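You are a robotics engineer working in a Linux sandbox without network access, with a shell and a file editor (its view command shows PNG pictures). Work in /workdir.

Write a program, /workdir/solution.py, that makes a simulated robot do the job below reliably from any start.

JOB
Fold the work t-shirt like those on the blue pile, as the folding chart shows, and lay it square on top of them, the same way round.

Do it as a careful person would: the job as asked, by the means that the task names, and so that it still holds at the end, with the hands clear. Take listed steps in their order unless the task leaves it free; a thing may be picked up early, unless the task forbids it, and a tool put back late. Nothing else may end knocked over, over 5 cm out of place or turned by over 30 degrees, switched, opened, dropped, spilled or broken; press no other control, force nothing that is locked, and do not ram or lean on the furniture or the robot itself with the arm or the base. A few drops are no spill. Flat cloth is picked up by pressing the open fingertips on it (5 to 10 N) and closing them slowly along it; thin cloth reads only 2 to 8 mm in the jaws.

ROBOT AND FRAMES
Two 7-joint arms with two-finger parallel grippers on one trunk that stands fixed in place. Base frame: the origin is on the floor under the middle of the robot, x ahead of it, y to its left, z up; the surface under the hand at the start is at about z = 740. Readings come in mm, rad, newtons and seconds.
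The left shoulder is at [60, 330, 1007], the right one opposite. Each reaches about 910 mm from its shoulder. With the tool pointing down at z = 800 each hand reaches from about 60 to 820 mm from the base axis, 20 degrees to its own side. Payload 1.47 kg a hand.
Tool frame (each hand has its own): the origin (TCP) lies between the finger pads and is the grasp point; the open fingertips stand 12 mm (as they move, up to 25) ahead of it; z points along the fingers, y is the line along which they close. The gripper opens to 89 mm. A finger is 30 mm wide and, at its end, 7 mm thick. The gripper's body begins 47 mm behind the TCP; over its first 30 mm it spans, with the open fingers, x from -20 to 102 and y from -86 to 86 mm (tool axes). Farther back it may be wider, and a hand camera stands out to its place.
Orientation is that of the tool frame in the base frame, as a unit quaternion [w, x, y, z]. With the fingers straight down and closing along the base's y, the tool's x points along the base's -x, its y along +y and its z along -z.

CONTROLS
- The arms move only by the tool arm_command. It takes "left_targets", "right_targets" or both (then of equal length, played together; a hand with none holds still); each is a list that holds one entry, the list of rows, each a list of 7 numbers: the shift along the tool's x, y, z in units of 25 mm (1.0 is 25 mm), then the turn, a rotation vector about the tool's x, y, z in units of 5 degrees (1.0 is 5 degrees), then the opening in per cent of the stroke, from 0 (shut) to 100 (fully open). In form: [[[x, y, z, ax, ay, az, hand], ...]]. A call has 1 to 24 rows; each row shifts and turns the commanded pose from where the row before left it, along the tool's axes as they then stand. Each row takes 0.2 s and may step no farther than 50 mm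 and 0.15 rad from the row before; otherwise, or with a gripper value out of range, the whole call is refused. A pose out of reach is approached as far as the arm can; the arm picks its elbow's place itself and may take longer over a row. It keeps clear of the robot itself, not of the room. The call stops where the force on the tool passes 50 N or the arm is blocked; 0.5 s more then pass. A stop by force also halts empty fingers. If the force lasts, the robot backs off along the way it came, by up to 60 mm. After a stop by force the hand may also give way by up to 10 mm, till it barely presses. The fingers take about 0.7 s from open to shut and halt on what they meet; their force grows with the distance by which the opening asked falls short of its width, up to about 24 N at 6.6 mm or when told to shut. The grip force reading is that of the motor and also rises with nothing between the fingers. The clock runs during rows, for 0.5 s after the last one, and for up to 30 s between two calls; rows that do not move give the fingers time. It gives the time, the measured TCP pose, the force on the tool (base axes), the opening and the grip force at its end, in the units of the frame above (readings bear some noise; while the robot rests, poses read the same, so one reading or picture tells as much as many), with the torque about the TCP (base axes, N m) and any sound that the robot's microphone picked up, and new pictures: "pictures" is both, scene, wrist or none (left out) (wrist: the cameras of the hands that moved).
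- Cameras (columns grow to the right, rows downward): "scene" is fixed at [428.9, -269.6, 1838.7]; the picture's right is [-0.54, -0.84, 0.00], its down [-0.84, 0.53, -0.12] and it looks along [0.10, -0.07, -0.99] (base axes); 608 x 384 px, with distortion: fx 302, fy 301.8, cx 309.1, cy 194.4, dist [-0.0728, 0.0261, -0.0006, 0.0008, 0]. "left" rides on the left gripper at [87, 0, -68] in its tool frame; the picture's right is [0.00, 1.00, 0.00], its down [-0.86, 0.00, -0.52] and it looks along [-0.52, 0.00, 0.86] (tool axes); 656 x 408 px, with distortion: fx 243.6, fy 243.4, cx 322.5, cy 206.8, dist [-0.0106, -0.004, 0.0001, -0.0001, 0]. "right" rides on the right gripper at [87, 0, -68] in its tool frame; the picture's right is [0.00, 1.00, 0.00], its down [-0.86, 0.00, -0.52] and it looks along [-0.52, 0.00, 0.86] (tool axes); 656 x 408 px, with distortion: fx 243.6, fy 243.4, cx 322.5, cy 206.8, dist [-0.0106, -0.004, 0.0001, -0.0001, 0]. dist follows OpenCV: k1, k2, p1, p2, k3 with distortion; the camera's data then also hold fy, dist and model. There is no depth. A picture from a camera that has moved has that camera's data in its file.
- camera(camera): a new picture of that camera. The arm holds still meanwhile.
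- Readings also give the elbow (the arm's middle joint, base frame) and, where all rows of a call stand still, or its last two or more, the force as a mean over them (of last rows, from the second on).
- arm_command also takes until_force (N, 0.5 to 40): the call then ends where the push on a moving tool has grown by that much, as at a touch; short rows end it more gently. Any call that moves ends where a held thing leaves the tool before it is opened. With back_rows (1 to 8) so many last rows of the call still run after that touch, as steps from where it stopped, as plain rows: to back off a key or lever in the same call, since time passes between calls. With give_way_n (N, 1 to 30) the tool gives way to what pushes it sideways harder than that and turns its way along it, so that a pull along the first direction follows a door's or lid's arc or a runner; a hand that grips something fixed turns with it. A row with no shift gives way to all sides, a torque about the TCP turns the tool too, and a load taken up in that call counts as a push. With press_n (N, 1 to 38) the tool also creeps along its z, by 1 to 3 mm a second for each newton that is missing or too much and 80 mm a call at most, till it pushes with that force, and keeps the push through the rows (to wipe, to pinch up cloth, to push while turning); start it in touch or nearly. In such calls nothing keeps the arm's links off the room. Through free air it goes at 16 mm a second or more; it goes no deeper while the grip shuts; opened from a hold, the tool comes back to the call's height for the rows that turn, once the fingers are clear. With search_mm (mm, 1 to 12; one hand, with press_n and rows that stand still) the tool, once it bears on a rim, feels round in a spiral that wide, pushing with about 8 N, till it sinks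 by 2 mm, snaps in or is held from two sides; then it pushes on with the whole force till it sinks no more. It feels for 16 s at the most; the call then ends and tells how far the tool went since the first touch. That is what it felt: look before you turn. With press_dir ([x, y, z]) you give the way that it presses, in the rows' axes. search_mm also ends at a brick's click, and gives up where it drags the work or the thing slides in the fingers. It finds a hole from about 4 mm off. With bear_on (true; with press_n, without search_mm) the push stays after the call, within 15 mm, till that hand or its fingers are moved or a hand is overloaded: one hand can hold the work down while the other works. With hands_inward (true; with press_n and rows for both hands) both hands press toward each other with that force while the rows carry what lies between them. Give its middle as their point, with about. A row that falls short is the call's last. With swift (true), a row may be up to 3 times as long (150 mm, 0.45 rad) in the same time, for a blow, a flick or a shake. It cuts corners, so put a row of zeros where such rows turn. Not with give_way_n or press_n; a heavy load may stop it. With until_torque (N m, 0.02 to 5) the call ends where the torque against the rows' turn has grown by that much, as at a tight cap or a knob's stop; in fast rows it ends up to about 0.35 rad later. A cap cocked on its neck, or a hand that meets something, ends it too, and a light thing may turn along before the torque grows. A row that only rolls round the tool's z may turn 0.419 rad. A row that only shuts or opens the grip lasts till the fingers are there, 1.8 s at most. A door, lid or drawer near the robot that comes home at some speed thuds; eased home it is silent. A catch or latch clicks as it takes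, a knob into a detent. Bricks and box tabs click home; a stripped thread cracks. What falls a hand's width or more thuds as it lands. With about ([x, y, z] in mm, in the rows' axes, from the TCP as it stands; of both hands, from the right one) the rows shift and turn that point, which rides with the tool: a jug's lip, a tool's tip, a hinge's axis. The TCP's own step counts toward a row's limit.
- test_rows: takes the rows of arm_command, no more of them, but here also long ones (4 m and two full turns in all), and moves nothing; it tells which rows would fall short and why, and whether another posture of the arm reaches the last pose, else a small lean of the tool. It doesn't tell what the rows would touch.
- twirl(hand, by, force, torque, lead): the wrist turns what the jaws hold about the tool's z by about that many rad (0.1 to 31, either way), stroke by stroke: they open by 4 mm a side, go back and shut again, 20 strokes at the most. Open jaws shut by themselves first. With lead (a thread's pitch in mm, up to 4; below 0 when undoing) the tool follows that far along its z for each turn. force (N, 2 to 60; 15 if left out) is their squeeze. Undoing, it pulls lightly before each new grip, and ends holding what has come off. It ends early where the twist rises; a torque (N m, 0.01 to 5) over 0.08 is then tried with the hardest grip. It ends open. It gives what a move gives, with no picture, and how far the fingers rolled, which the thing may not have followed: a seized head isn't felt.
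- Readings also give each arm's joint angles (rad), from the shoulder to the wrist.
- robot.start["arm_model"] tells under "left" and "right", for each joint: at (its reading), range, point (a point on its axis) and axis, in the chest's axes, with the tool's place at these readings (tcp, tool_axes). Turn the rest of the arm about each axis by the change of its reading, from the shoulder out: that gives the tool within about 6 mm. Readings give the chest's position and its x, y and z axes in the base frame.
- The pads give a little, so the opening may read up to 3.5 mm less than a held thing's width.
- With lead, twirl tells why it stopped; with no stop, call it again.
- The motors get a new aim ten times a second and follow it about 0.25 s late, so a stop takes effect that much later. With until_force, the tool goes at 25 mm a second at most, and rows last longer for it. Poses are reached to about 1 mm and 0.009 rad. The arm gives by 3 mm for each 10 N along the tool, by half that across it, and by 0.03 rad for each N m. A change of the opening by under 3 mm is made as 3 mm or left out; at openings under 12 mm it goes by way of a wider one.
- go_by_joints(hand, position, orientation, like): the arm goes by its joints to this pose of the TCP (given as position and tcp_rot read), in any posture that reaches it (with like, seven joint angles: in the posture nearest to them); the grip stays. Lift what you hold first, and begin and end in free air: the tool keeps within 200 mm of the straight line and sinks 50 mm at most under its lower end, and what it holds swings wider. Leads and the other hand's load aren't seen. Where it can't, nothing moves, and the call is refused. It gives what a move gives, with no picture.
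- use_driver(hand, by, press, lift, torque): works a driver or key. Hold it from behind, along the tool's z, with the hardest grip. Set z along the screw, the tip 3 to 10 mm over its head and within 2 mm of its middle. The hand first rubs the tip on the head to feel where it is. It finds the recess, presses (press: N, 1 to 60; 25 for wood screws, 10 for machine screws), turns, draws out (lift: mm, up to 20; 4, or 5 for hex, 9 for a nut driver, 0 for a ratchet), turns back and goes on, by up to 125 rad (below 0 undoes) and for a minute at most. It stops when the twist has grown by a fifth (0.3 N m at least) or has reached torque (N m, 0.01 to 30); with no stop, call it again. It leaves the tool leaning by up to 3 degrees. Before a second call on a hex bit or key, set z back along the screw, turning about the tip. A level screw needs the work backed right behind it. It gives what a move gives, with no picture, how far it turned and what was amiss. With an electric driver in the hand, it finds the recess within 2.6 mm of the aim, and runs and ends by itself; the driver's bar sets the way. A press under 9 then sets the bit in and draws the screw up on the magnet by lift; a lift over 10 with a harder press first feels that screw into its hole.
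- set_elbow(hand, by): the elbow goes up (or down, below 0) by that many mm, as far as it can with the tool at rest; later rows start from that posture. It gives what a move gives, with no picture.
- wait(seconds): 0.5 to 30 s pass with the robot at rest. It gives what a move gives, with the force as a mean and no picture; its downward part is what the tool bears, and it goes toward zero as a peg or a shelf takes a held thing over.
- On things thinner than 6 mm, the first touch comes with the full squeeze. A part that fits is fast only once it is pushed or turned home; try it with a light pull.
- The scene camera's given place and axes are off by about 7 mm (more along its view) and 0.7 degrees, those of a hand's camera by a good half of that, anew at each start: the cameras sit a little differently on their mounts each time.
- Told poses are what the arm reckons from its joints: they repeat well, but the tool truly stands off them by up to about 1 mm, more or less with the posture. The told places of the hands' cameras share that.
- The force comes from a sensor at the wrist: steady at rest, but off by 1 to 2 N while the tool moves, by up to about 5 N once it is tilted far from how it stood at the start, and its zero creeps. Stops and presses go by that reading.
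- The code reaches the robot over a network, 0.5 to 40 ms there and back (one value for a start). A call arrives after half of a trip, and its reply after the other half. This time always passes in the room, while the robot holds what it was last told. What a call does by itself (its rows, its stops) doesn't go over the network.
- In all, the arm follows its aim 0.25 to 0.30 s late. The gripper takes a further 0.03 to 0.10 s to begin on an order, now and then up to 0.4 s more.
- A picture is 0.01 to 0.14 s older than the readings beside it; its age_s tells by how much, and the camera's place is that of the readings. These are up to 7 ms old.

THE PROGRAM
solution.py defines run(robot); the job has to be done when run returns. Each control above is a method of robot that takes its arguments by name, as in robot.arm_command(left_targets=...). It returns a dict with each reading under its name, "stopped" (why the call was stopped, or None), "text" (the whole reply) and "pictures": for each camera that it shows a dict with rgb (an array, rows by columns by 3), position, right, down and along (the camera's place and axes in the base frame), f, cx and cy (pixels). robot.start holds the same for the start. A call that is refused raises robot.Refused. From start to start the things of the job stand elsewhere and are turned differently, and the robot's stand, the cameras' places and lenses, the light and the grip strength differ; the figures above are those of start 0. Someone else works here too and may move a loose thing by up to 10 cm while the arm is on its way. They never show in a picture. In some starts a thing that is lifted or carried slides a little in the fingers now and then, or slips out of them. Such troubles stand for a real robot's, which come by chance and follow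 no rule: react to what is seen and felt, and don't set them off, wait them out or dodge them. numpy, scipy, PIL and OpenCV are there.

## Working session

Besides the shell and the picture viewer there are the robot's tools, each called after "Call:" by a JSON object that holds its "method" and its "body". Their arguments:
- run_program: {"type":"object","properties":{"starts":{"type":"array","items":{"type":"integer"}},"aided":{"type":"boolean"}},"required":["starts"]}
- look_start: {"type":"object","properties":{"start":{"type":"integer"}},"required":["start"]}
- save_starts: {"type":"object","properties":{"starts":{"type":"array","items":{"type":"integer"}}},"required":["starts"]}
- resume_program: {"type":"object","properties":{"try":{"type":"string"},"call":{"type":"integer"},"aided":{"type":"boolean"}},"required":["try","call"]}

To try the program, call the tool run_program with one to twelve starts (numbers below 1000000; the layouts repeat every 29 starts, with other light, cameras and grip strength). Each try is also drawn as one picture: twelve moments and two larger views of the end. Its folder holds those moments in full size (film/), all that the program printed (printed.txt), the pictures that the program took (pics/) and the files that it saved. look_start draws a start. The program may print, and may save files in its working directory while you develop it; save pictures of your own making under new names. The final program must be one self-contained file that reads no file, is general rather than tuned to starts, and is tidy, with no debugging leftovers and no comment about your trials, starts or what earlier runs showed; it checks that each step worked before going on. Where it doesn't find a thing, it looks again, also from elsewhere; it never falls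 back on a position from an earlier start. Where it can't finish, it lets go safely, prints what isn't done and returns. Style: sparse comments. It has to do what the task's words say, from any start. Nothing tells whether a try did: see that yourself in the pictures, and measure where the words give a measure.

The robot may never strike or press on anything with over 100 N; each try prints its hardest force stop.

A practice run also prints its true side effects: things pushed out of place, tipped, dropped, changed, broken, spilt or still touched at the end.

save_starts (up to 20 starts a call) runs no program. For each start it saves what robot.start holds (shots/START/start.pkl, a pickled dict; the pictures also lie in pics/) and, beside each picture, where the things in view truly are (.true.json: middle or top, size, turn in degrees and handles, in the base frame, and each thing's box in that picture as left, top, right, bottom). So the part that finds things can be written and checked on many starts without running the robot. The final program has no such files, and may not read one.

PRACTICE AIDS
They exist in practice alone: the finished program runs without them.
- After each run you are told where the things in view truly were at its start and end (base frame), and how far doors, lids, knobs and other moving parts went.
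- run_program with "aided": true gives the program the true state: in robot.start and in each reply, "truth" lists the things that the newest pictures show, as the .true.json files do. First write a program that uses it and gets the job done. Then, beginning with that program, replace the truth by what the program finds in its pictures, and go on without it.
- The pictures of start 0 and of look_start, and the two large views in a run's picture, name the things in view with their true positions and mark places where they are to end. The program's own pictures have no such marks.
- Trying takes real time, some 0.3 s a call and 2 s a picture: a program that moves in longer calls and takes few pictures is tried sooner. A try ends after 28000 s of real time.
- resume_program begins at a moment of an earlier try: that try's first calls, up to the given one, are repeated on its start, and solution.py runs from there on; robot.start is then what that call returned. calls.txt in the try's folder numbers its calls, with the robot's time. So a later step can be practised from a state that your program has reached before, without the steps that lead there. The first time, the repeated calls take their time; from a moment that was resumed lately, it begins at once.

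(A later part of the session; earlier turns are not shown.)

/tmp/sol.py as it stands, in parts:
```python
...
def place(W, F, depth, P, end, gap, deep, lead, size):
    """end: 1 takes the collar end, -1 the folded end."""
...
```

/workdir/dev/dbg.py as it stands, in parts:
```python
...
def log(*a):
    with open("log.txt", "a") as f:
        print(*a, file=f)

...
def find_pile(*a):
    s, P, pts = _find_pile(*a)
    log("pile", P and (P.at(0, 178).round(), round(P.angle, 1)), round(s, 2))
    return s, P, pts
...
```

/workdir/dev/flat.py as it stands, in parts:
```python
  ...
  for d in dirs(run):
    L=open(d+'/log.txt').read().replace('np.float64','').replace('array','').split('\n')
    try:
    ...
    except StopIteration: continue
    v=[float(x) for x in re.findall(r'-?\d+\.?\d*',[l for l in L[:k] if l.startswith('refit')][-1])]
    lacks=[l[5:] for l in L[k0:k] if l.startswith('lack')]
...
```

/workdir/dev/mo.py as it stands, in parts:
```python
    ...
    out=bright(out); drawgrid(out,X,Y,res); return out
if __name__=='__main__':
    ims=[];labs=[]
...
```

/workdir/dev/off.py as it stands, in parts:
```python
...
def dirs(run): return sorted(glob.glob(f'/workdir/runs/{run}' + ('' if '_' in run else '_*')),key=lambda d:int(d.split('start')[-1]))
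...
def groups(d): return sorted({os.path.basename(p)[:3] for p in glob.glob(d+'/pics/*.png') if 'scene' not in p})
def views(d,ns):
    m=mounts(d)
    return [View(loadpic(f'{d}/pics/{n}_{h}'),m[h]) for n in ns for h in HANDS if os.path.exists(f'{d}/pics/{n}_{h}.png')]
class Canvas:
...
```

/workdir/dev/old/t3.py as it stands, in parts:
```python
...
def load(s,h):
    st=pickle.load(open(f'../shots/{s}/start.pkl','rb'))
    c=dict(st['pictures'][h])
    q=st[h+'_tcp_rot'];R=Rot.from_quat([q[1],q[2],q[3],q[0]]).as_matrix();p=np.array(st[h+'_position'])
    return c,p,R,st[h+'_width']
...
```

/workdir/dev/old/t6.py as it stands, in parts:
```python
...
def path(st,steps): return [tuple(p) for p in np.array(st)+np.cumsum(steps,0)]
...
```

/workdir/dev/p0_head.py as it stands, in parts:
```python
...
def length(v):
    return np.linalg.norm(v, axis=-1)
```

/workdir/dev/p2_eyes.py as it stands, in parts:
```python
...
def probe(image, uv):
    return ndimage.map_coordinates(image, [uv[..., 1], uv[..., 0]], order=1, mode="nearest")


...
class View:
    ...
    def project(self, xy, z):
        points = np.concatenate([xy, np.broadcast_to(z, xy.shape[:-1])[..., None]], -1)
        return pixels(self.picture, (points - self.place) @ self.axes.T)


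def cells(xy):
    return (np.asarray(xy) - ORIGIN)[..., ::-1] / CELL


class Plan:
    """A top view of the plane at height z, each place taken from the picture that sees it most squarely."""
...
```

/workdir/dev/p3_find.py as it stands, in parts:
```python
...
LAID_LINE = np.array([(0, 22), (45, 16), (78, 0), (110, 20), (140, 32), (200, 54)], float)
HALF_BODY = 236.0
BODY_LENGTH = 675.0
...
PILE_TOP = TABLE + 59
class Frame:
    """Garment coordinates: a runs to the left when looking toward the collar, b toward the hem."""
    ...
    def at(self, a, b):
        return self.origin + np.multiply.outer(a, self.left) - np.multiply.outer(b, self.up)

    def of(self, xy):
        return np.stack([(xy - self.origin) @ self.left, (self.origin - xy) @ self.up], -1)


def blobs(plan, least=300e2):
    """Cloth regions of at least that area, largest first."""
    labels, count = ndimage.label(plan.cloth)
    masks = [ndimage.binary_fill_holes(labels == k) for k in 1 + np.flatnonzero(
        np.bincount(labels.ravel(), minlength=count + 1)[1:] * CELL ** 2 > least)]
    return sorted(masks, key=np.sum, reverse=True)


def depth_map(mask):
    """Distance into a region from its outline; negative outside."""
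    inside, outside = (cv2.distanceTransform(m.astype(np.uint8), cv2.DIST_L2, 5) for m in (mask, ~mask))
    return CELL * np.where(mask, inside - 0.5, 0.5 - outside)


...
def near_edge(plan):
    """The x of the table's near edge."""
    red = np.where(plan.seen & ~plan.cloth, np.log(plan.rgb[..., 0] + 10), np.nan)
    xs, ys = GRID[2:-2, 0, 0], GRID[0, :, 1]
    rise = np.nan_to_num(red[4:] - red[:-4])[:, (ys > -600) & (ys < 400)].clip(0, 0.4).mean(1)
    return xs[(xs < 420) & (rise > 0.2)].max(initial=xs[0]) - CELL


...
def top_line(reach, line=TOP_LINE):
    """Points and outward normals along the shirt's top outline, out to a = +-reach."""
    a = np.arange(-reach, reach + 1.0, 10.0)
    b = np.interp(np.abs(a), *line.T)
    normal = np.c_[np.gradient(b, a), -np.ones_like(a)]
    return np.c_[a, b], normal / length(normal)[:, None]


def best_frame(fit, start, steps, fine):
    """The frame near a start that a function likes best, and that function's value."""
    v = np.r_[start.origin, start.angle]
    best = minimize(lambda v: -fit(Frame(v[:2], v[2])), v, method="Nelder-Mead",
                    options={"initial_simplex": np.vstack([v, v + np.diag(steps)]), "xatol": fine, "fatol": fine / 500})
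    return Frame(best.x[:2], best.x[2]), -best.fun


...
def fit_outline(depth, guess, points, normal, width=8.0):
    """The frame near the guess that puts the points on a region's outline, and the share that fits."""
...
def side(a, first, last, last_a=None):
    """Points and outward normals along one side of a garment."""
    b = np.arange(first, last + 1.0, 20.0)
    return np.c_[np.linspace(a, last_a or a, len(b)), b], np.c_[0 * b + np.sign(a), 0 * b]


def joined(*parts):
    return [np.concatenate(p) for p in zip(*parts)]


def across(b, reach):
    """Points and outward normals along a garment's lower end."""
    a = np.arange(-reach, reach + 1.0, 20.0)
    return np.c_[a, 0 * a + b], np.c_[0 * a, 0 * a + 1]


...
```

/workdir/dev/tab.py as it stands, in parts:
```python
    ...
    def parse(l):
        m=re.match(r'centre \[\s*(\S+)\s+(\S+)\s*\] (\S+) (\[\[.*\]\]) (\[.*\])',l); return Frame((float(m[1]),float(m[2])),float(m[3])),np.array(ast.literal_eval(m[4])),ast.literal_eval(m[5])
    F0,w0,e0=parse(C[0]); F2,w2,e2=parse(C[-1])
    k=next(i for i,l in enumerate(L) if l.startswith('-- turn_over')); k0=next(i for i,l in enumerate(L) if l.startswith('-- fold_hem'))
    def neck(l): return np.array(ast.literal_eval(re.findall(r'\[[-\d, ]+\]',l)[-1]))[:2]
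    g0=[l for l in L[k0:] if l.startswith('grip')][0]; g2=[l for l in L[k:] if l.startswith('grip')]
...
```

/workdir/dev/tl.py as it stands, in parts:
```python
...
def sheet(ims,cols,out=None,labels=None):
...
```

```bash
cd /workdir/dev; cat flat.py; cat > ft.py <<'EOF'
from off import *
import re,ast,multiprocessing as mp
def one(d):
    L=open(d+'/log.txt').read().replace('np.float64','').replace('array','').split('\n')
    R=[[float(x) for x in re.findall(r'-?\d+\.?\d*',l)] for l in L if l.startswith('refit')]
    try:
        k=next(i for i,l in enumerate(L) if l.startswith('-- fold_side -1'))
        g=[l for l in L[k:] if l.startswith('grip')][0]
        neck=np.array(ast.literal_eval(re.findall(r'\[[-\d, ]+\]',g)[-1]))
    except Exception: return None
    if sum(l.startswith('refit') for l in L[:k])!=2: return None
    F=Frame(R[0][:2],R[0][2])
    G=[g for g in groups(d)[3:] if len(views(d,[g]))==2 and views(d,[g])[0].place[2]>1200]
    last=None
    for g in G[:6]:
        plan=Plan(views(d,[g])); m=blobs(plan)
        m=next((x for x in m if probe(x.astype(float),cells(F.at(0,np.arange(100,300,10)))).mean()>0.5),None)
        if m is None: break
        depth=depth_map(m)
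        if probe(depth,cells([F.at(-215,500)]))[0]<0: break
        last=g,depth,plan
    g,depth,plan=last
    near=near_edge(Plan(views(d,groups(d)[1:3])))
    pickle.dump((depth.astype(np.float32),F.origin,F.angle,neck,near,g),open('/tmp/ft_'+os.path.basename(d)+'.pkl','wb'))
    return d,g,near
if __name__=='__main__':
    ds=[x for r in sys.argv[1:] for x in dirs(r)]
    with mp.Pool(4) as p: print([(os.path.basename(r[0]),r[1],r[2]) for r in p.map(one,ds) if r])
EOF
nproc; time python3 ft.py 039 040 044 048 055
```

```text
from off import *
import re
# state after open_shoulders
ims=[];labs=[]
for run in sys.argv[1:]:
  for d in dirs(run):
    L=open(d+'/log.txt').read().replace('np.float64','').replace('array','').split('\n')
    try:
        k0=next(i for i,l in enumerate(L) if l.startswith('-- open_sh')); k=next(i for i,l in enumerate(L) if l.startswith('-- fold_side'))
    except StopIteration: continue
    v=[float(x) for x in re.findall(r'-?\d+\.?\d*',[l for l in L[:k] if l.startswith('refit')][-1])]
    lacks=[l[5:] for l in L[k0:k] if l.startswith('lack')]
    t=float(L[k].split('t=')[1])
    calls=[l for l in open(d+'/calls.txt')]
    gs=[g for g in groups(d) if len(glob.glob(f'{d}/pics/{g}_[lr]*t.json'))==2 and all(1230<json.load(open(p))['position'][2] and json.load(open(p))['along'][2]<-0.93 for p in glob.glob(f'{d}/pics/{g}_[lr]*t.json'))]
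    F=Frame(v[:2],v[2])
    best=None
    for g in gs[2:7]:
        plan=Plan(views(d,[g])); m=next((m for m in blobs(plan) if probe(m.astype(float),cells(F.at(0,np.arange(100,300,10)))).mean()>0.5),None)
        if m is None: continue
        dep=depth_map(m)
        try: w=F.of(outline_along(dep,F.at(-236,500),-F.left,150))[0]
        except Trouble: break
        if w>-190 or abs(w+236)>40: break
        best=g,plan,dep
    if not best: continue
    g,plan,dep=best
    def e(a,b,way,span=120):
        try: return F.of(outline_along(dep,F.at(a,b),way,span))
        except Trouble: return np.array([0,0])
    print(os.path.basename(d),g,v[3],lacks,'hem',[int(e(a,675,-F.up)[1]) for a in (-190,-100,0,100,190)],'sides',[[int(e(s*236,b,s*F.left)[0]) for b in (380,500,600)] for s in (-1,1)])
    ims.append(Canvas(plan,(170,850),(-230,580),2.6).im);labs.append(os.path.basename(d)+'/'+g)
sheet(ims,5,'/workdir/v/a.png',labs)
2
[('039_start1128', '034', np.float64(204.0)), ('039_start1130', '035', np.float64(206.0)), ('039_start1131', '034', np.float64(302.0)), ('039_start1132', '034', np.float64(206.0)), ('039_start1133', '034', np.float64(206.0)), ('039_start1134', '066', np.float64(306.0)), ('039_start1135', '033', np.float64(204.0)), ('039_start1136', '033', np.float64(304.0)), ('039_start1137', '033', np.float64(204.0)), ('039_start1138', '029', np.float64(204.0)), ('039_start1139', '035', np.float64(256.0)), ('039_start1140', '034', np.float64(204.0)), ('040_start1141', '033', np.float64(208.0)), ('040_start1143', '035', np.float64(206.0)), ('040_start1144', '033', np.float64(206.0)), ('040_start1145', '028', np.float64(306.0)), ('040_start1146', '033', np.float64(206.0)), ('040_start1147', '035', np.float64(204.0)), ('040_start1148', '041', np.float64(206.0)), ('040_start1149',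 '034', np.float64(254.0)), ('040_start1150', '020', np.float64(304.0)), ('040_start1151', '033', np.float64(204.0)), ('040_start1152', '020', np.float64(204.0)), ('044_start1153', '022', np.float64(208.0)), ('044_start1154', '042', np.float64(206.0)), ('044_start1155', '043', np.float64(206.0)), ('044_start1156', '039', np.float64(208.0)), ('044_start1157', '039', np.float64(206.0)), ('044_start1158', '041', np.float64(254.0)), ('044_start1159', '041', np.float64(206.0)), ('044_start1160', '037', np.float64(302.0)), ('044_start1161', '042', np.float64(204.0)), ('044_start1162', '042', np.float64(204.0)), ('044_start1163', '036', np.float64(306.0)), ('044_start1164', '041', np.float64(204.0)), ('048_start1165', '035', np.float64(304.0)), ('048_start1166', '048', np.float64(204.0)), ('048_start1167', '045', np.float64(206.0)), ('048_start1168', '045', np.float64(256.0)), ('048_start1169', '046', np.float64(204.0)), ('048_start1170', '046', np.float64(208.0)), ('048_start1171', '049', np.float64(206.0)), ('048_start1172', '045', np.float64(204.0)), ('048_start1173', '044', np.float64(202.0)), ('048_start1174', '045', np.float64(304.0)), ('048_start1175', '045', np.float64(206.0)), ('048_start1176', '045', np.float64(206.0)), ('055_start1189', '047', np.float64(306.0)), ('055_start1190', '041', np.float64(204.0)), ('055_start1191', '041', np.float64(204.0)), ('055_start1192', '037', np.float64(304.0)), ('055_start1193', '047', np.float64(206.0)), ('055_start1194', '041', np.float64(304.0)), ('055_start1195', '042', np.float64(206.0)), ('055_start1196', '044', np.float64(208.0)), ('055_start1197', '041', np.float64(254.0)), ('055_start1198', '043', np.float64(208.0)), ('055_start1199', '053', np.float64(204.0)), ('055_start1206', '041', np.float64(202.0))]
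real	0m51.446s
user	1m29.719s
sys	0m10.953s
```

```bash
cd /workdir/dev; cat > ft2.py <<'EOF'
from off import *
D=[(os.path.basename(p)[3:-4],)+pickle.load(open(p,'rb')) for p in sorted(glob.glob('/tmp/ft_*.pkl'))]
far=side(-HALF_BODY,340,620); nr=side(HALF_BODY,340,620); top=top_line(190,LAID_LINE)
def A(depth,F,near): return fit_outline(depth,F,*joined(top,far))
def B(depth,F,near): return fit_outline(depth,F,*joined(top,far,*([nr] if near<260 else [])))
def C(depth,F,near): return fit_outline(depth,F,*joined(top,far,across(BODY_LENGTH,120),*([nr] if near<260 else [])))
def body(depth,F,near):
    return fit_outline(depth,F,*joined(far,across(BODY_LENGTH,120),*([nr] if near<260 else [])))
def prior(k):
    def f(depth,F,near):
        points,normal=joined(top,far)
        def fit(frame,width):
            off=[probe(depth,cells(frame.at(*(points+s*normal).T)))+s for s in (-6,6)]
            return np.exp(-0.25*(off[0]**2+off[1]**2)/width**2).mean()-k*((F.of(frame.origin)[0]-8)/20)**2
        r,_=best_frame(lambda fr:fit(fr,24),F,(6,6,1.5),.05)
        return best_frame(lambda fr:fit(fr,8),r,(6,6,1.5),.05)
    return f
V=dict(first=lambda d,F,n:(F,0),A=A,B=B,C=C,body=body,p3=prior(.03),p10=prior(.1))
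E={k:[] for k in V}
for name,depth,o,ang,neck,near,g in D:
    F=Frame(o,ang); row=[]
    for k,f in V.items():
        G,s=f(depth,F,near); e=G.of(neck[:2]); E[k].append(e[0]); row.append('%s %4d %5.1f %.2f'%(k,e[0],G.angle,s))
    print(name[4:],int(near),' | '.join(row))
for k,e in E.items(): print(k,'mean %.1f sd %.1f max %d'%(np.mean(e),np.std(e),np.abs(e-np.mean(e)).max()))
EOF
python3 ft2.py
```

```text
start1128 204 first   22  90.0 0.00 | A    5  92.3 0.78 | B   11  91.5 0.81 | C   13  91.3 0.78 | body   24  89.8 0.94 | p3   11  91.6 0.78 | p10   11  91.5 0.77
start1130 206 first   18  89.8 0.00 | A    5  91.3 0.78 | B    5  91.4 0.80 | C   14  90.3 0.78 | body   18  89.7 0.95 | p3    5  91.3 0.78 | p10    8  90.9 0.77
start1131 302 first   27  87.5 0.00 | A   10  89.5 0.85 | B   10  89.5 0.85 | C   16  88.7 0.80 | body   27  87.3 0.99 | p3   13  89.2 0.84 | p10   18  88.5 0.84
start1132 206 first   19  90.1 0.00 | A   19  89.7 0.84 | B   15  90.2 0.86 | C   16  90.2 0.82 | body   16  90.1 0.96 | p3   15  90.1 0.84 | p10   14  90.3 0.83
start1133 206 first   22  90.4 0.00 | A    8  92.5 0.75 | B    8  92.3 0.78 | C   19  90.9 0.74 | body   21  90.6 0.96 | p3   16  91.5 0.75 | p10   16  91.5 0.75
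start1134 306 first   26  87.3 0.00 | A   49  82.9 0.54 | B   49  82.9 0.54 | C   49  82.9 0.47 | body  -19  90.9 0.80 | p3   36  84.1 0.47 | p10   24  85.4 0.45
start1135 204 first    9  90.5 0.00 | A    1  90.9 0.85 | B    2  91.3 0.75 | C    5  90.9 0.69 | body   11  90.2 0.77 | p3    1  90.9 0.85 | p10    1  90.9 0.85
start1136 304 first   23  88.2 0.00 | A   11  89.9 0.82 | B   11  89.9 0.82 | C   21  88.5 0.71 | body   24  88.0 0.95 | p3   18  89.0 0.82 | p10   18  89.0 0.82
start1137 204 first    9  90.1 0.00 | A   -8  91.8 0.86 | B   -1  91.9 0.84 | C   -2  91.9 0.85 | body   -5  92.3 0.78 | p3   -7  91.6 0.85 | p10   -2  91.1 0.85
start1138 204 first    3  89.4 0.00 | A    7  89.0 0.59 | B    5  89.0 0.66 | C    3  89.3 0.71 | body    2  89.5 0.96 | p3   -1  90.1 0.58 | p10   -1  90.2 0.58
start1139 256 first    5  91.4 0.00 | A   17  89.9 0.72 | B   15  89.8 0.74 | C    8  90.7 0.67 | body    3  91.6 0.93 | p3    7  91.2 0.70 | p10    3  91.7 0.68
start1140 204 first   14  91.4 0.00 | A   21  90.1 0.73 | B    6  92.3 0.76 | C   19  90.6 0.69 | body   14  91.3 0.94 | p3   12  91.3 0.72 | p10    8  91.7 0.72
start1141 208 first   32  89.2 0.00 | A   26  89.8 0.78 | B   26  90.1 0.78 | C   14  91.7 0.76 | body   25  90.2 0.87 | p3   20  90.5 0.79 | p10   26  89.8 0.78
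start1143 206 first   20  91.6 0.00 | A   14  91.8 0.75 | B   11  92.7 0.77 | C   18  91.7 0.76 | body   22  91.1 0.91 | p3   12  92.0 0.75 | p10   12  92.0 0.75
start1144 206 first   32  88.8 0.00 | A   16  90.6 0.76 | B   20  90.3 0.79 | C   30  89.0 0.78 | body   31  88.8 0.97 | p3   26  89.4 0.75 | p10   24  89.6 0.75
start1145 306 first   14  87.8 0.00 | A    8  88.6 0.67 | B    8  88.6 0.67 | C   14  87.8 0.62 | body   14  87.9 0.98 | p3    4  89.2 0.67 | p10    5  89.1 0.67
start1146 206 first   20  90.3 0.00 | A   24  89.8 0.72 | B   24  89.9 0.78 | C   26  89.6 0.74 | body   22  90.1 0.99 | p3   18  90.5 0.71 | p10   15  90.9 0.71
start1147 204 first   11  91.3 0.00 | A   13  90.9 0.69 | B   13  91.1 0.75 | C   14  90.9 0.76 | body   12  91.2 0.96 | p3    9  91.3 0.69 | p10    6  91.7 0.69
start1148 206 first   20  89.7 0.00 | A    2  91.8 0.79 | B    7  91.6 0.79 | C    9  91.3 0.70 | body   18  90.3 0.92 | p3    7  91.3 0.78 | p10    8  91.1 0.78
start1149 254 first   18  89.2 0.00 | A   14  89.9 0.81 | B   14  89.7 0.84 | C   19  89.1 0.84 | body   18  89.1 0.95 | p3   13  89.9 0.81 | p10   12  90.1 0.81
start1150 304 first    6  87.5 0.00 | A  -38  92.5 0.55 | B  -38  92.5 0.55 | C  179  65.6 0.33 | body    6  87.5 0.95 | p3  -23  91.0 0.51 | p10   -6  89.1 0.49
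start1151 204 first   15  90.3 0.00 | A    2  92.1 0.80 | B    5  91.6 0.83 | C   11  90.8 0.81 | body   15  90.2 0.98 | p3    4  91.8 0.80 | p10    5  91.7 0.80
start1152 204 first    0  89.2 0.00 | A  -37  93.8 0.57 | B  -35  93.3 0.57 | C    0  89.2 0.49 | body    0  89.2 0.94 | p3  -24  92.5 0.54 | p10  -15  91.5 0.52
start1153 208 first   14  90.1 0.00 | A  -13  92.6 0.52 | B  -14  93.4 0.52 | C   18  89.5 0.42 | body   14  90.1 0.86 | p3   -3  91.6 0.50 | p10    0  91.2 0.50
start1154 206 first   19  90.8 0.00 | A    7  91.9 0.80 | B    9  91.9 0.80 | C    9  91.8 0.82 | body   15  91.1 0.92 | p3    8  91.8 0.80 | p10   12  91.3 0.80
start1155 206 first   11  92.3 0.00 | A    4  91.1 0.70 | B    4  91.3 0.57 | C   -6  92.7 0.54 | body   78  84.9 0.62 | p3    4  91.1 0.70 | p10    3  91.1 0.70
start1156 208 first    6  89.8 0.00 | A  -23  93.8 0.62 | B  -10  92.8 0.64 | C    1  91.5 0.67 | body   -3  91.9 0.83 | p3  -11  92.5 0.60 | p10   -7  91.9 0.58
start1157 206 first   18  90.4 0.00 | A   11  91.1 0.79 | B   11  91.4 0.82 | C   14  90.9 0.79 | body   18  90.5 0.94 | p3   11  91.1 0.79 | p10   11  91.1 0.79
start1158 254 first   18  88.9 0.00 | A   16  89.0 0.74 | B   15  89.5 0.77 | C   14  89.6 0.75 | body   16  89.3 0.93 | p3   12  89.5 0.73 | p10   12  89.6 0.73
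start1159 206 first   18  90.5 0.00 | A    0  92.8 0.80 | B    1  92.6 0.82 | C   10  91.4 0.82 | body   18  90.4 0.98 | p3    7  91.8 0.79 | p10    7  91.8 0.78
start1160 302 first    7  89.2 0.00 | A   -5  90.7 0.89 | B   -5  90.7 0.89 | C   -1  90.3 0.90 | body    8  89.1 0.99 | p3   -1  90.3 0.88 | p10   -1  90.3 0.88
start1161 204 first   18  90.1 0.00 | A  -29  96.1 0.70 | B  -22  95.9 0.64 | C    0  94.0 0.67 | body    0  93.7 0.75 | p3  -18  94.8 0.62 | p10    1  92.4 0.56
start1162 204 first   23  89.2 0.00 | A   18  89.7 0.80 | B   27  88.8 0.82 | C   24  89.1 0.80 | body   22  89.3 0.96 | p3   17  89.8 0.80 | p10   16  89.9 0.80
start1163 306 first   21  88.5 0.00 | A    3  90.8 0.89 | B    3  90.8 0.89 | C    4  90.7 0.86 | body   20  88.7 0.90 | p3    4  90.6 0.88 | p10    8  90.2 0.87
start1164 204 first   17  90.7 0.00 | A    7  92.0 0.82 | B   11  91.5 0.85 | C   13  91.2 0.78 | body   17  90.7 0.98 | p3    7  92.0 0.82 | p10    9  91.8 0.82
start1165 304 first    3  90.3 0.00 | A    8  89.4 0.69 | B    8  89.4 0.69 | C    1  90.4 0.73 | body    3  90.2 0.99 | p3    0  90.4 0.69 | p10   -2  90.8 0.69
start1166 204 first   14  90.1 0.00 | A    1  91.5 0.88 | B   -2  92.0 0.88 | C    0  91.6 0.84 | body    0  91.8 0.94 | p3    2  91.4 0.87 | p10    5  91.0 0.87
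start1167 206 first   15  90.0 0.00 | A   12  90.4 0.68 | B   12  90.6 0.73 | C   15  90.1 0.72 | body   15  90.0 0.95 | p3   11  90.4 0.68 | p10   10  90.5 0.68
start1168 256 first   16  89.9 0.00 | A   -2  92.1 0.79 | B    0  91.9 0.83 | C    0  91.8 0.84 | body    9  90.6 0.96 | p3    0  91.8 0.79 | p10    4  91.2 0.77
start1169 204 first   23  89.7 0.00 | A    8  91.6 0.76 | B    8  91.7 0.80 | C   13  91.1 0.73 | body   23  89.7 0.94 | p3    9  91.5 0.76 | p10   13  90.8 0.75
start1170 208 first   23  91.4 0.00 | A   27  91.1 0.69 | B   24  91.2 0.74 | C   26  90.9 0.74 | body   23  91.3 0.97 | p3   17  92.3 0.69 | p10   17  92.3 0.69
start1171 206 first   15  90.8 0.00 | A   -5  92.6 0.87 | B   -2  92.9 0.84 | C   -5  93.3 0.86 | body  -15  94.3 0.85 | p3   -2  92.3 0.86 | p10    0  92.0 0.84
start1172 204 first   -3  90.4 0.00 | A    0  89.9 0.90 | B    0  90.0 0.92 | C   -1  90.1 0.92 | body   -5  90.6 0.96 | p3   -1  90.1 0.90 | p10   -4  90.4 0.88
start1173 202 first   27  89.9 0.00 | A   12  92.1 0.73 | B   22  90.6 0.77 | C   26  90.1 0.75 | body   27  89.9 0.96 | p3   18  91.3 0.73 | p10   21  91.0 0.73
start1174 304 first   12  90.2 0.00 | A   17  89.8 0.75 | B   17  89.8 0.75 | C   21  89.2 0.68 | body   14  90.0 0.97 | p3   12  90.5 0.75 | p10    6  91.2 0.74
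start1175 206 first   16  91.8 0.00 | A   13  92.1 0.78 | B   13  92.2 0.82 | C   14  92.0 0.78 | body   15  91.9 0.96 | p3   13  92.2 0.78 | p10   10  92.4 0.78
start1176 206 first    7  90.0 0.00 | A   -8  92.0 0.79 | B   -5  91.8 0.81 | C   -5  91.8 0.84 | body    2  90.7 0.96 | p3   -7  91.9 0.79 | p10   -4  91.6 0.78
start1189 306 first   18  87.8 0.00 | A    3  89.9 0.73 | B    3  89.9 0.73 | C    6  89.4 0.71 | body   15  88.1 0.96 | p3    4  89.8 0.73 | p10    6  89.5 0.72
start1190 204 first    6  89.9 0.00 | A  -11  92.4 0.80 | B   -9  92.4 0.83 | C   -9  92.5 0.84 | body  -14  92.9 0.90 | p3   -9  92.2 0.79 | p10   -4  91.7 0.79
start1191 204 first   20  89.5 0.00 | A   14  90.0 0.81 | B    6  91.3 0.83 | C    8  91.1 0.83 | body   15  90.1 0.92 | p3   14  90.0 0.81 | p10   14  90.0 0.81
start1192 304 first    5  89.2 0.00 | A    0  89.6 0.79 | B    0  89.6 0.79 | C    0  89.5 0.73 | body    6  88.8 0.97 | p3    0  89.6 0.79 | p10   -2  89.9 0.79
start1193 206 first   11  90.0 0.00 | A   66  81.7 0.65 | B   13  89.5 0.64 | C    0  91.8 0.64 | body   11  89.9 0.87 | p3   13  89.3 0.59 | p10    7  90.2 0.59
start1194 304 first   11  90.9 0.00 | A    6  91.8 0.82 | B    6  91.8 0.82 | C   15  90.6 0.80 | body   14  90.5 0.98 | p3    6  91.8 0.82 | p10    6  91.8 0.82
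start1195 206 first   20  90.8 0.00 | A   11  91.8 0.75 | B   17  91.3 0.79 | C   23  90.4 0.72 | body   21  90.7 0.98 | p3   12  91.8 0.75 | p10   12  91.7 0.75
start1196 208 first   11  91.2 0.00 | A   10  91.5 0.79 | B   13  91.0 0.82 | C   10  91.3 0.84 | body   11  91.2 0.95 | p3    8  91.8 0.79 | p10    7  91.9 0.79
start1197 254 first    8  89.9 0.00 | A   -2  91.3 0.76 | B   -1  91.2 0.79 | C    0  91.1 0.80 | body    6  90.2 0.94 | p3   -2  91.3 0.76 | p10   -1  91.2 0.75
start1198 208 first   22  90.2 0.00 | A   24  89.8 0.80 | B   24  90.0 0.82 | C   22  90.3 0.77 | body   21  90.3 0.96 | p3   20  90.3 0.79 | p10   14  91.0 0.79
start1199 204 first   16  90.9 0.00 | A   14  91.3 0.82 | B   14  91.2 0.85 | C   18  90.7 0.78 | body   17  90.9 0.98 | p3   14  91.4 0.82 | p10   13  91.5 0.82
start1206 202 first    8  90.4 0.00 | A   14  89.7 0.63 | B   12  89.8 0.70 | C   11  90.0 0.68 | body    9  90.2 0.98 | p3    7  90.5 0.62 | p10    4  90.8 0.62
first mean 15.6 sd 7.6 max 19
A mean 7.3 sd 16.7 max 59
B mean 7.3 sd 13.9 max 45
C mean 14.3 sd 24.3 max 165
body mean 13.6 sd 13.8 max 64
p3 mean 6.8 sd 11.1 max 31
p10 mean 7.6 sd 8.6 max 23
```

```bash
cd /workdir/dev; cat > hm2.py <<'EOF'
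from off import *
# hm2.py RUN: height map of the packet on the pile from the program's own pictures (needs no log)
ims=[];labs=[]
for d in [x for r in sys.argv[1:] for x in dirs(r)]:
    G=groups(d); solo=[not os.path.exists(f'{d}/pics/{g}_left.png') for g in G]
    if not any(solo): continue
    k=max(i for i,s in enumerate(solo) if not s and any(solo[i:]) and any(solo[:i]) and views(d,[G[i]])[0].place[2]>1200)
    before=max(i for i in range(k) if solo[i]); after=min(i for i in range(k,len(G)) if solo[i])
    s,P,_=find_pile(Plan(views(d,[G[before]]),PILE_TOP-20),0)
    V=[views(d,[G[k]])[-1],views(d,[G[after]])[-1]]
    top=None
    if os.path.exists(d+'/log.txt'):
        top=[float(l.split()[-1])-799 for l in open(d+'/log.txt') if l.startswith('on pile')][0]
    res=1.25
    a,b=np.meshgrid(np.arange(200,-200,-res),np.arange(-50,420,res))
    xy=P.origin+a[...,None]*P.left-b[...,None]*P.up
    zs=np.arange(795,850,1.0); sc=[]
    gr=[np.log(v.rgb.sum(2)+20).astype(np.float32) for v in V]
    gr=[cv2.GaussianBlur(g,(0,0),0.8)-cv2.GaussianBlur(g,(0,0),4) for g in gr]
    for z in zs:
        w=[cv2.remap(g,v.project(xy,z).astype(np.float32),None,cv2.INTER_LINEAR) for g,v in zip(gr,V)]
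        w=[x/np.sqrt(cv2.GaussianBlur(x*x,(0,0),3)+1e-5) for x in w]
        sc.append(cv2.GaussianBlur(w[0]*w[1],(0,0),9))
    sc=np.array(sc); H=zs[sc.argmax(0)]-799; q=sc.max(0)
    H=cv2.medianBlur(H.astype(np.float32),5)
    inside=(abs(a)<115)&(b>35)&(b<340)
    good=inside&(q>0.2)
    pc=np.percentile(H[good],[5,25,50,90,98])
    print(os.path.basename(d),'base %d'%length(V[0].place-V[1].place),'good %.2f'%(good.sum()/inside.sum()),'q %.2f'%np.median(q[inside]),pc,'true top',top)
    im=cv2.applyColorMap(np.clip((H-10)*255/35,0,255).astype(np.uint8),cv2.COLORMAP_TURBO); im[q<0.2]=0
    px=lambda a,b:(int((200-a)/res),int((b+50)/res))
    cv2.rectangle(im,px(143,-8),px(-143,364),(255,255,255),1)
    ims.append(im);labs.append(os.path.basename(d)[4:]+' top %s'%top)
sheet(ims,4,'/workdir/v/a.png',labs)
EOF
python3 hm2.py 055
```

```text
055_start1189 base 222 good 0.85 q 0.46 [ 9. 17. 22. 30. 46.] true top 36.0
055_start1190 base 219 good 0.97 q 0.60 [ 4. 18. 23. 35. 38.] true top 42.0
055_start1191 base 224 good 1.00 q 0.55 [ 7. 20. 25. 35. 40.] true top 41.0
055_start1192 base 216 good 0.98 q 0.55 [ 9. 19. 24. 34. 38.] true top 46.0
055_start1194 base 217 good 0.99 q 0.60 [ 6. 19. 24. 29. 34.] true top 43.0
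055_start1195 base 216 good 0.97 q 0.58 [ 9. 20. 26. 34. 37.] true top 43.0
055_start1196 base 225 good 0.93 q 0.42 [10. 22. 26. 34. 36.] true top 36.0
055_start1197 base 217 good 0.93 q 0.45 [10. 20. 25. 35. 46.] true top 40.0
055_start1198 base 222 good 0.96 q 0.52 [ 9. 17. 23. 30. 33.] true top 33.0
055_start1199 base 221 good 0.93 q 0.50 [ 7. 17. 23. 37. 46.] true top 44.0
055_start1206 base 220 good 0.98 q 0.50 [13. 20. 24. 39. 43.] true top 45.0
```

View /workdir/v/a.png

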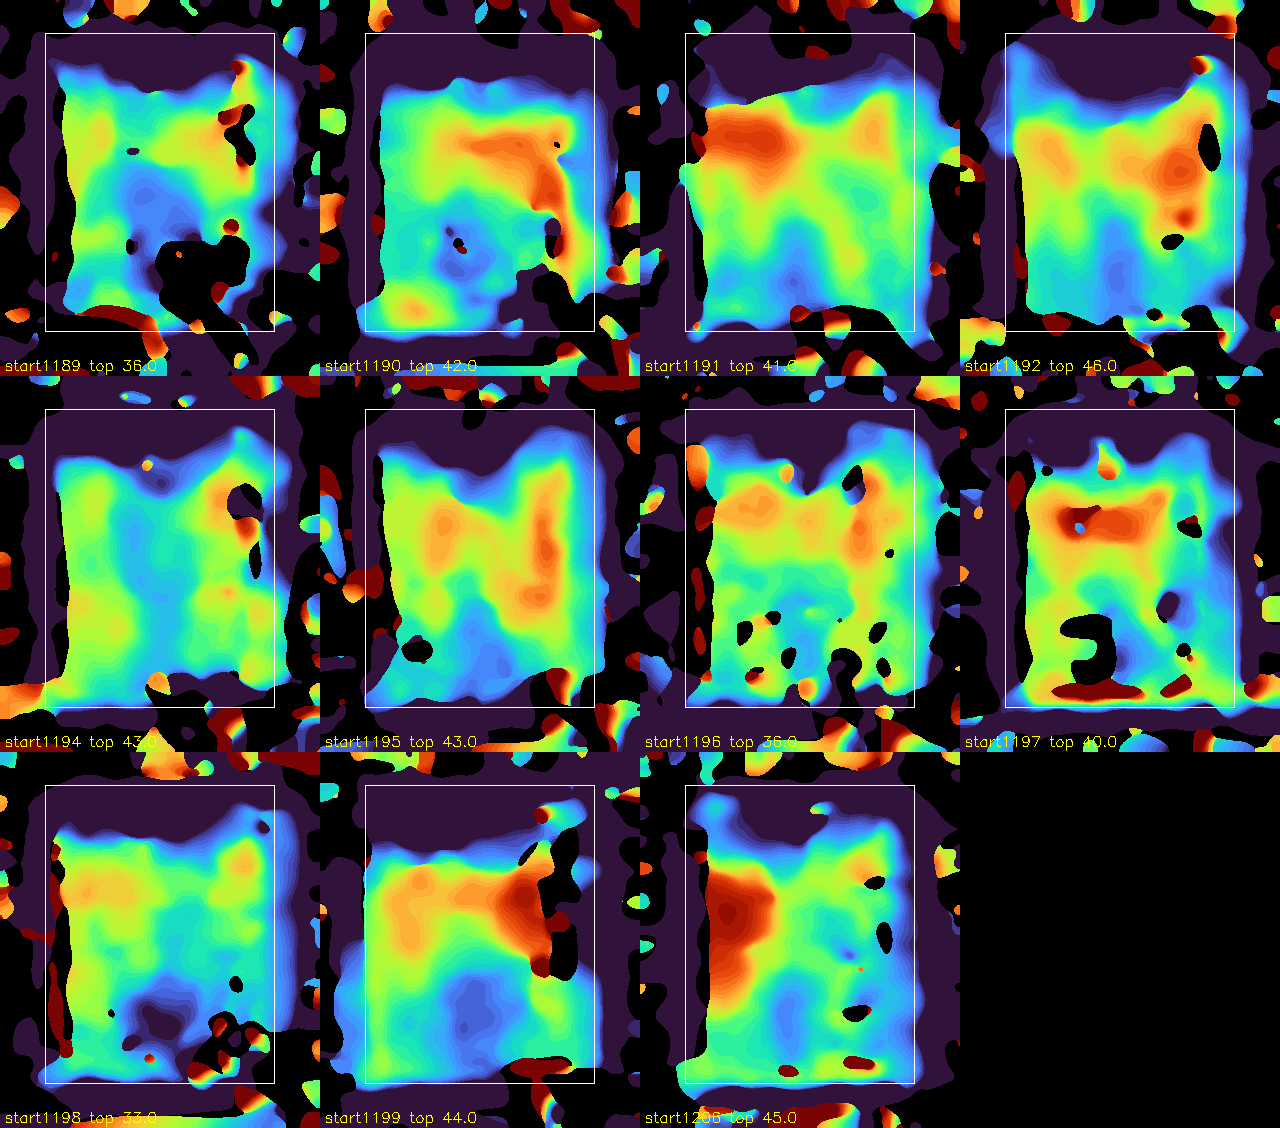

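```bash
cd /workdir/dev; cat st.py; cat > sl.py <<'EOF'
from off import *
import re
# sl.py dir..: upper part of the shirt at the looks from the end of the sweeps to the hem fold
ims=[];labs=[]
for name in sys.argv[1:]:
    d='/workdir/runs/'+name
    G=[g for g in groups(d)[3:] if len(views(d,[g]))==2 and views(d,[g])[0].place[2]>1200 and views(d,[g])[0].axes[2][2]<-0.93]
    solo=min([g for g in groups(d) if not os.path.exists(f'{d}/pics/{g}_left.png')]+['999'])
    G=[g for g in G if g<solo][-int(os.environ.get('N',5)):]
    top=[float(l.split()[-1])-799 for l in open(d+'/log.txt') if l.startswith('on pile')][:1] if os.path.exists(d+'/log.txt') else ''
    for g in G:
        c=Canvas(Plan(views(d,[g])[:1],752),(190,810),(100,560),1.75)
        ims.append(c.im);labs.append(name[9:]+'/'+g+' '+str(top))
sheet(ims,int(os.environ.get('N',5)),'/workdir/v/a.png',labs)
EOF
python3 sl.py 055_start1192 055_start1199 055_start1195 055_start1198
```

```text
from off import *
import re
# st.py RUN STEP [k]: top view as the step (e.g. "fold_hem") saw it first
def stage(d,step):
    L=open(d+'/log.txt').read().split('\n')
    return L
ims=[];labs=[]
X=eval(os.environ.get('X','(380,760)'));Y=eval(os.environ.get('Y','(130,560)'));res=float(os.environ.get('RES',1.1))
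for d in dirs(sys.argv[1]):
    gs=[g for g in groups(d) if len(glob.glob(f'{d}/pics/{g}_[lr]*t.json'))==2 and all(1230<json.load(open(p))['position'][2] and json.load(open(p))['along'][2]<-0.93 for p in glob.glob(f'{d}/pics/{g}_[lr]*t.json'))]
    L=open(d+'/log.txt').read().split('\n')
    k=next((i for i,l in enumerate(L) if l.startswith('-- '+sys.argv[2])),None)
    if k is None: continue
    n=sum(l.startswith('swivel after') and 'left' in l and 'right' in l for l in L[:k])-1+int(sys.argv[3] if len(sys.argv)>3 else 0)
    top=[l for l in L if l.startswith('on pile')]
    nxt=[l for l in L[k:] if l.startswith('grip')]
    try: g=gs[n]
    except IndexError: continue
    ims.append(Canvas(Plan(views(d,[g]),float(os.environ.get('Z',750))),X,Y,res).im)
    labs.append(os.path.basename(d)[9:]+'/'+g+(' now %d'%(float(nxt[0].split()[-1])-740) if nxt else '')+(' end %d'%(float(top[0].split()[-1])-799) if top else ''))
sheet(ims,int(os.environ.get('C',4)),'/workdir/v/a.png',labs)
```

View /workdir/v/a.png

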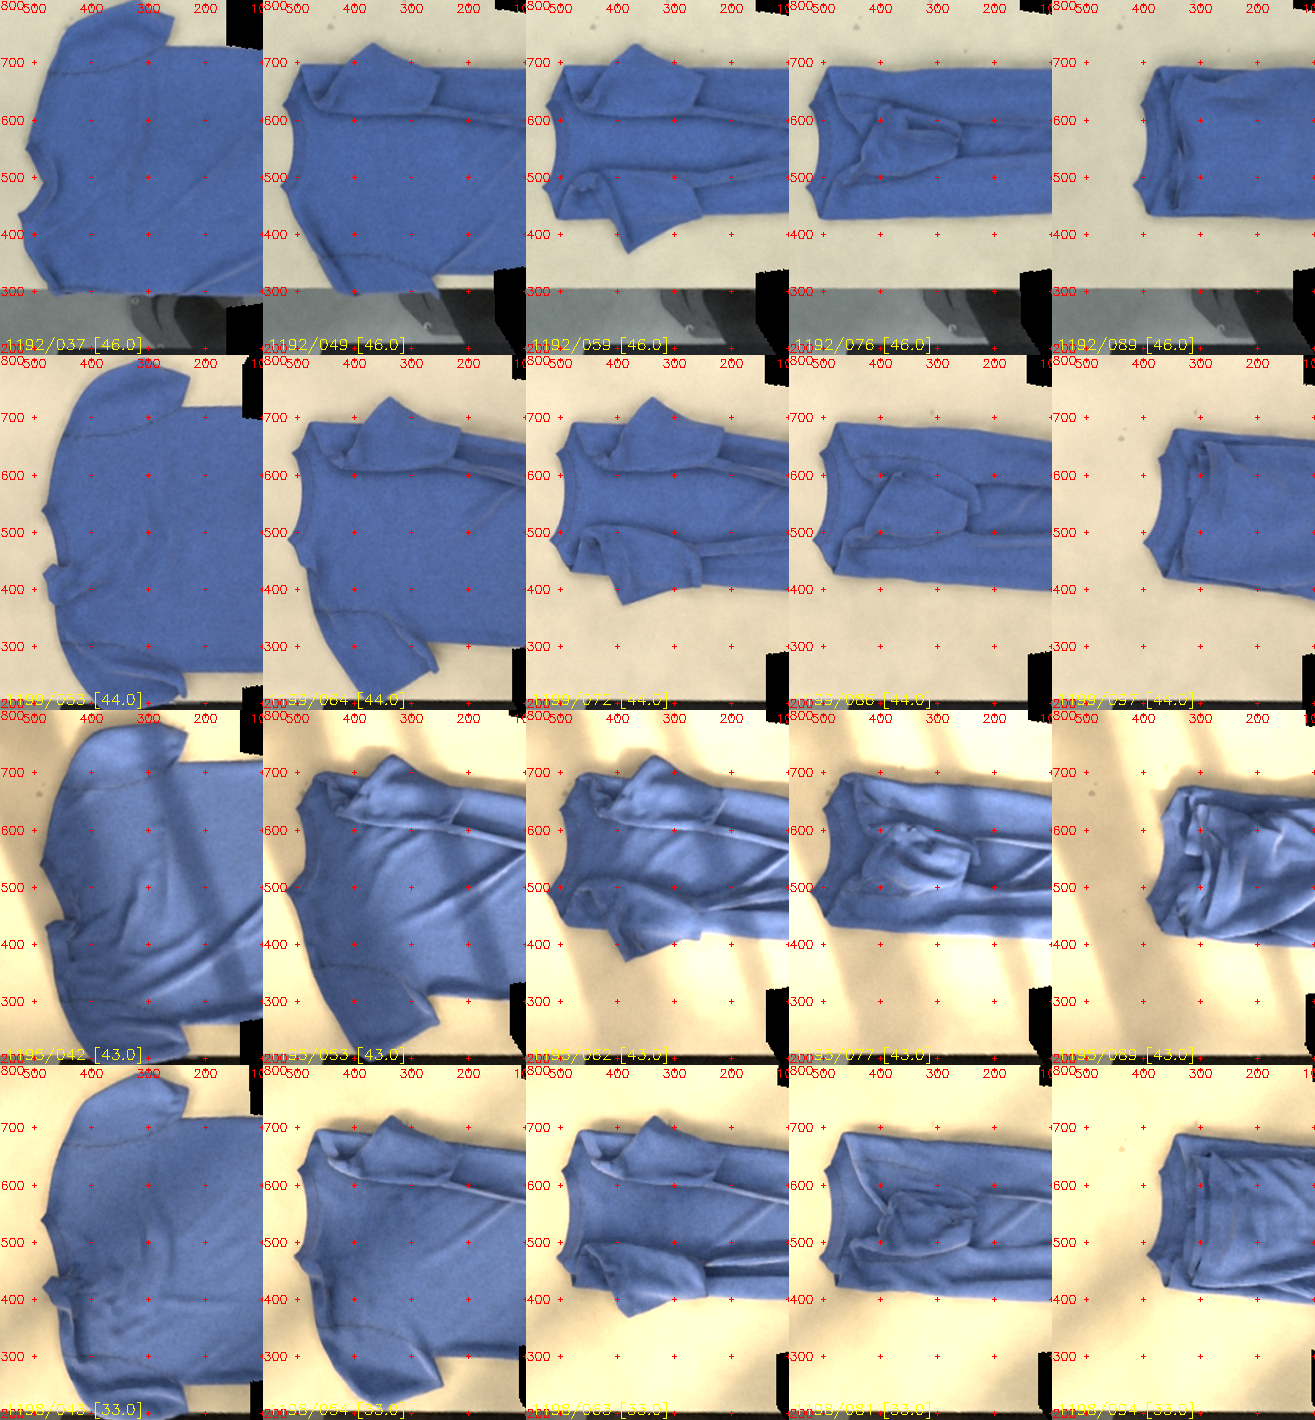

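```bash
cd /workdir/dev; cat > hm3.py <<'EOF'
from off import *
import re
# hm3.py dir..: height maps before the hem fold, after it, and on the pile (near side on the right in all)
def hmap(V,F,z0,zs,B,flip,lo,sm=8):
    res=1.6
    a,b=np.meshgrid(np.arange(180,-180,-res)*flip,np.arange(*B,res))
    xy=F.origin+a[...,None]*F.left-b[...,None]*F.up
    gr=[np.log(v.rgb.sum(2)+20).astype(np.float32) for v in V]
    sc=[]
    for z in zs:
        w=[cv2.remap(g,v.project(xy,z0+z).astype(np.float32),None,cv2.INTER_LINEAR) for g,v in zip(gr,V)]
        w=[cv2.GaussianBlur(g,(0,0),1.0)-cv2.GaussianBlur(g,(0,0),4) for g in w]
        w=[x/np.sqrt(cv2.GaussianBlur(x*x,(0,0),3)+1e-5) for x in w]
        sc.append(cv2.GaussianBlur(w[0]*w[1],(0,0),sm))
    sc=np.array(sc); H=cv2.medianBlur(zs[sc.argmax(0)].astype(np.float32),5); q=sc.max(0)
    im=cv2.applyColorMap(np.clip((H-lo)*255/45,0,255).astype(np.uint8),cv2.COLORMAP_TURBO); im[q<0.2]=0
    rgb=cv2.remap(V[0].rgb,V[0].project(xy,z0+15).astype(np.float32),None,cv2.INTER_CUBIC)
    rgb=np.clip(rgb*170/np.median(rgb[60:-60,60:-60].max(2)),0,255).astype(np.uint8)[...,::-1]
    return im,rgb
ims=[];labs=[]
for name in sys.argv[1:]:
    d='/workdir/runs/'+name
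    L=open(d+'/log.txt').read().replace('np.float64','').replace('array','').split('\n')
    C=[re.match(r'centre \[\s*(\S+)\s+(\S+)\s*\] (\S+)',l) for l in L if l.startswith('centre')]
    C=[Frame((float(m[1]),float(m[2])),float(m[3])) for m in C]
    GG=groups(d); solo=[not os.path.exists(f'{d}/pics/{g}_left.png') for g in GG]
    G=[g for g in GG[3:] if len(views(d,[g]))==2 and views(d,[g])[0].place[2]>1200 and views(d,[g])[0].axes[2][2]<-0.93]
    first=GG[solo.index(True)]
    pre=[g for g in G if g<first]
    k=GG.index(G[-1]); before=max(i for i in range(k) if solo[i]); after=min(i for i in range(k,len(GG)) if solo[i])
    s,P,_=find_pile(Plan(views(d,[GG[before]]),PILE_TOP-20),0)
    top=[float(l.split()[-1])-799 for l in L if l.startswith('on pile')][0]
    zs=np.arange(0,56,1.0)
    a=hmap(views(d,[pre[-2]]),C[0],740,zs,(-20,400),-1,0)
    b=hmap(views(d,[pre[-1]]),C[1],740,zs,(-20,400),-1,0)
    c=hmap([views(d,[GG[k]])[-1],views(d,[GG[after]])[-1]],P,799,zs,(-20,400),1,0)
    ims+=[a[1],a[0],b[1],b[0],c[0]];labs+=[name[9:],'strip','','packet','pile %d'%top]
sheet(ims,5,'/workdir/v/a.png',labs)
EOF
python3 hm3.py 055_start1192 055_start1199 055_start1206 055_start1191 055_start1198
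```

```text
(no output)
```

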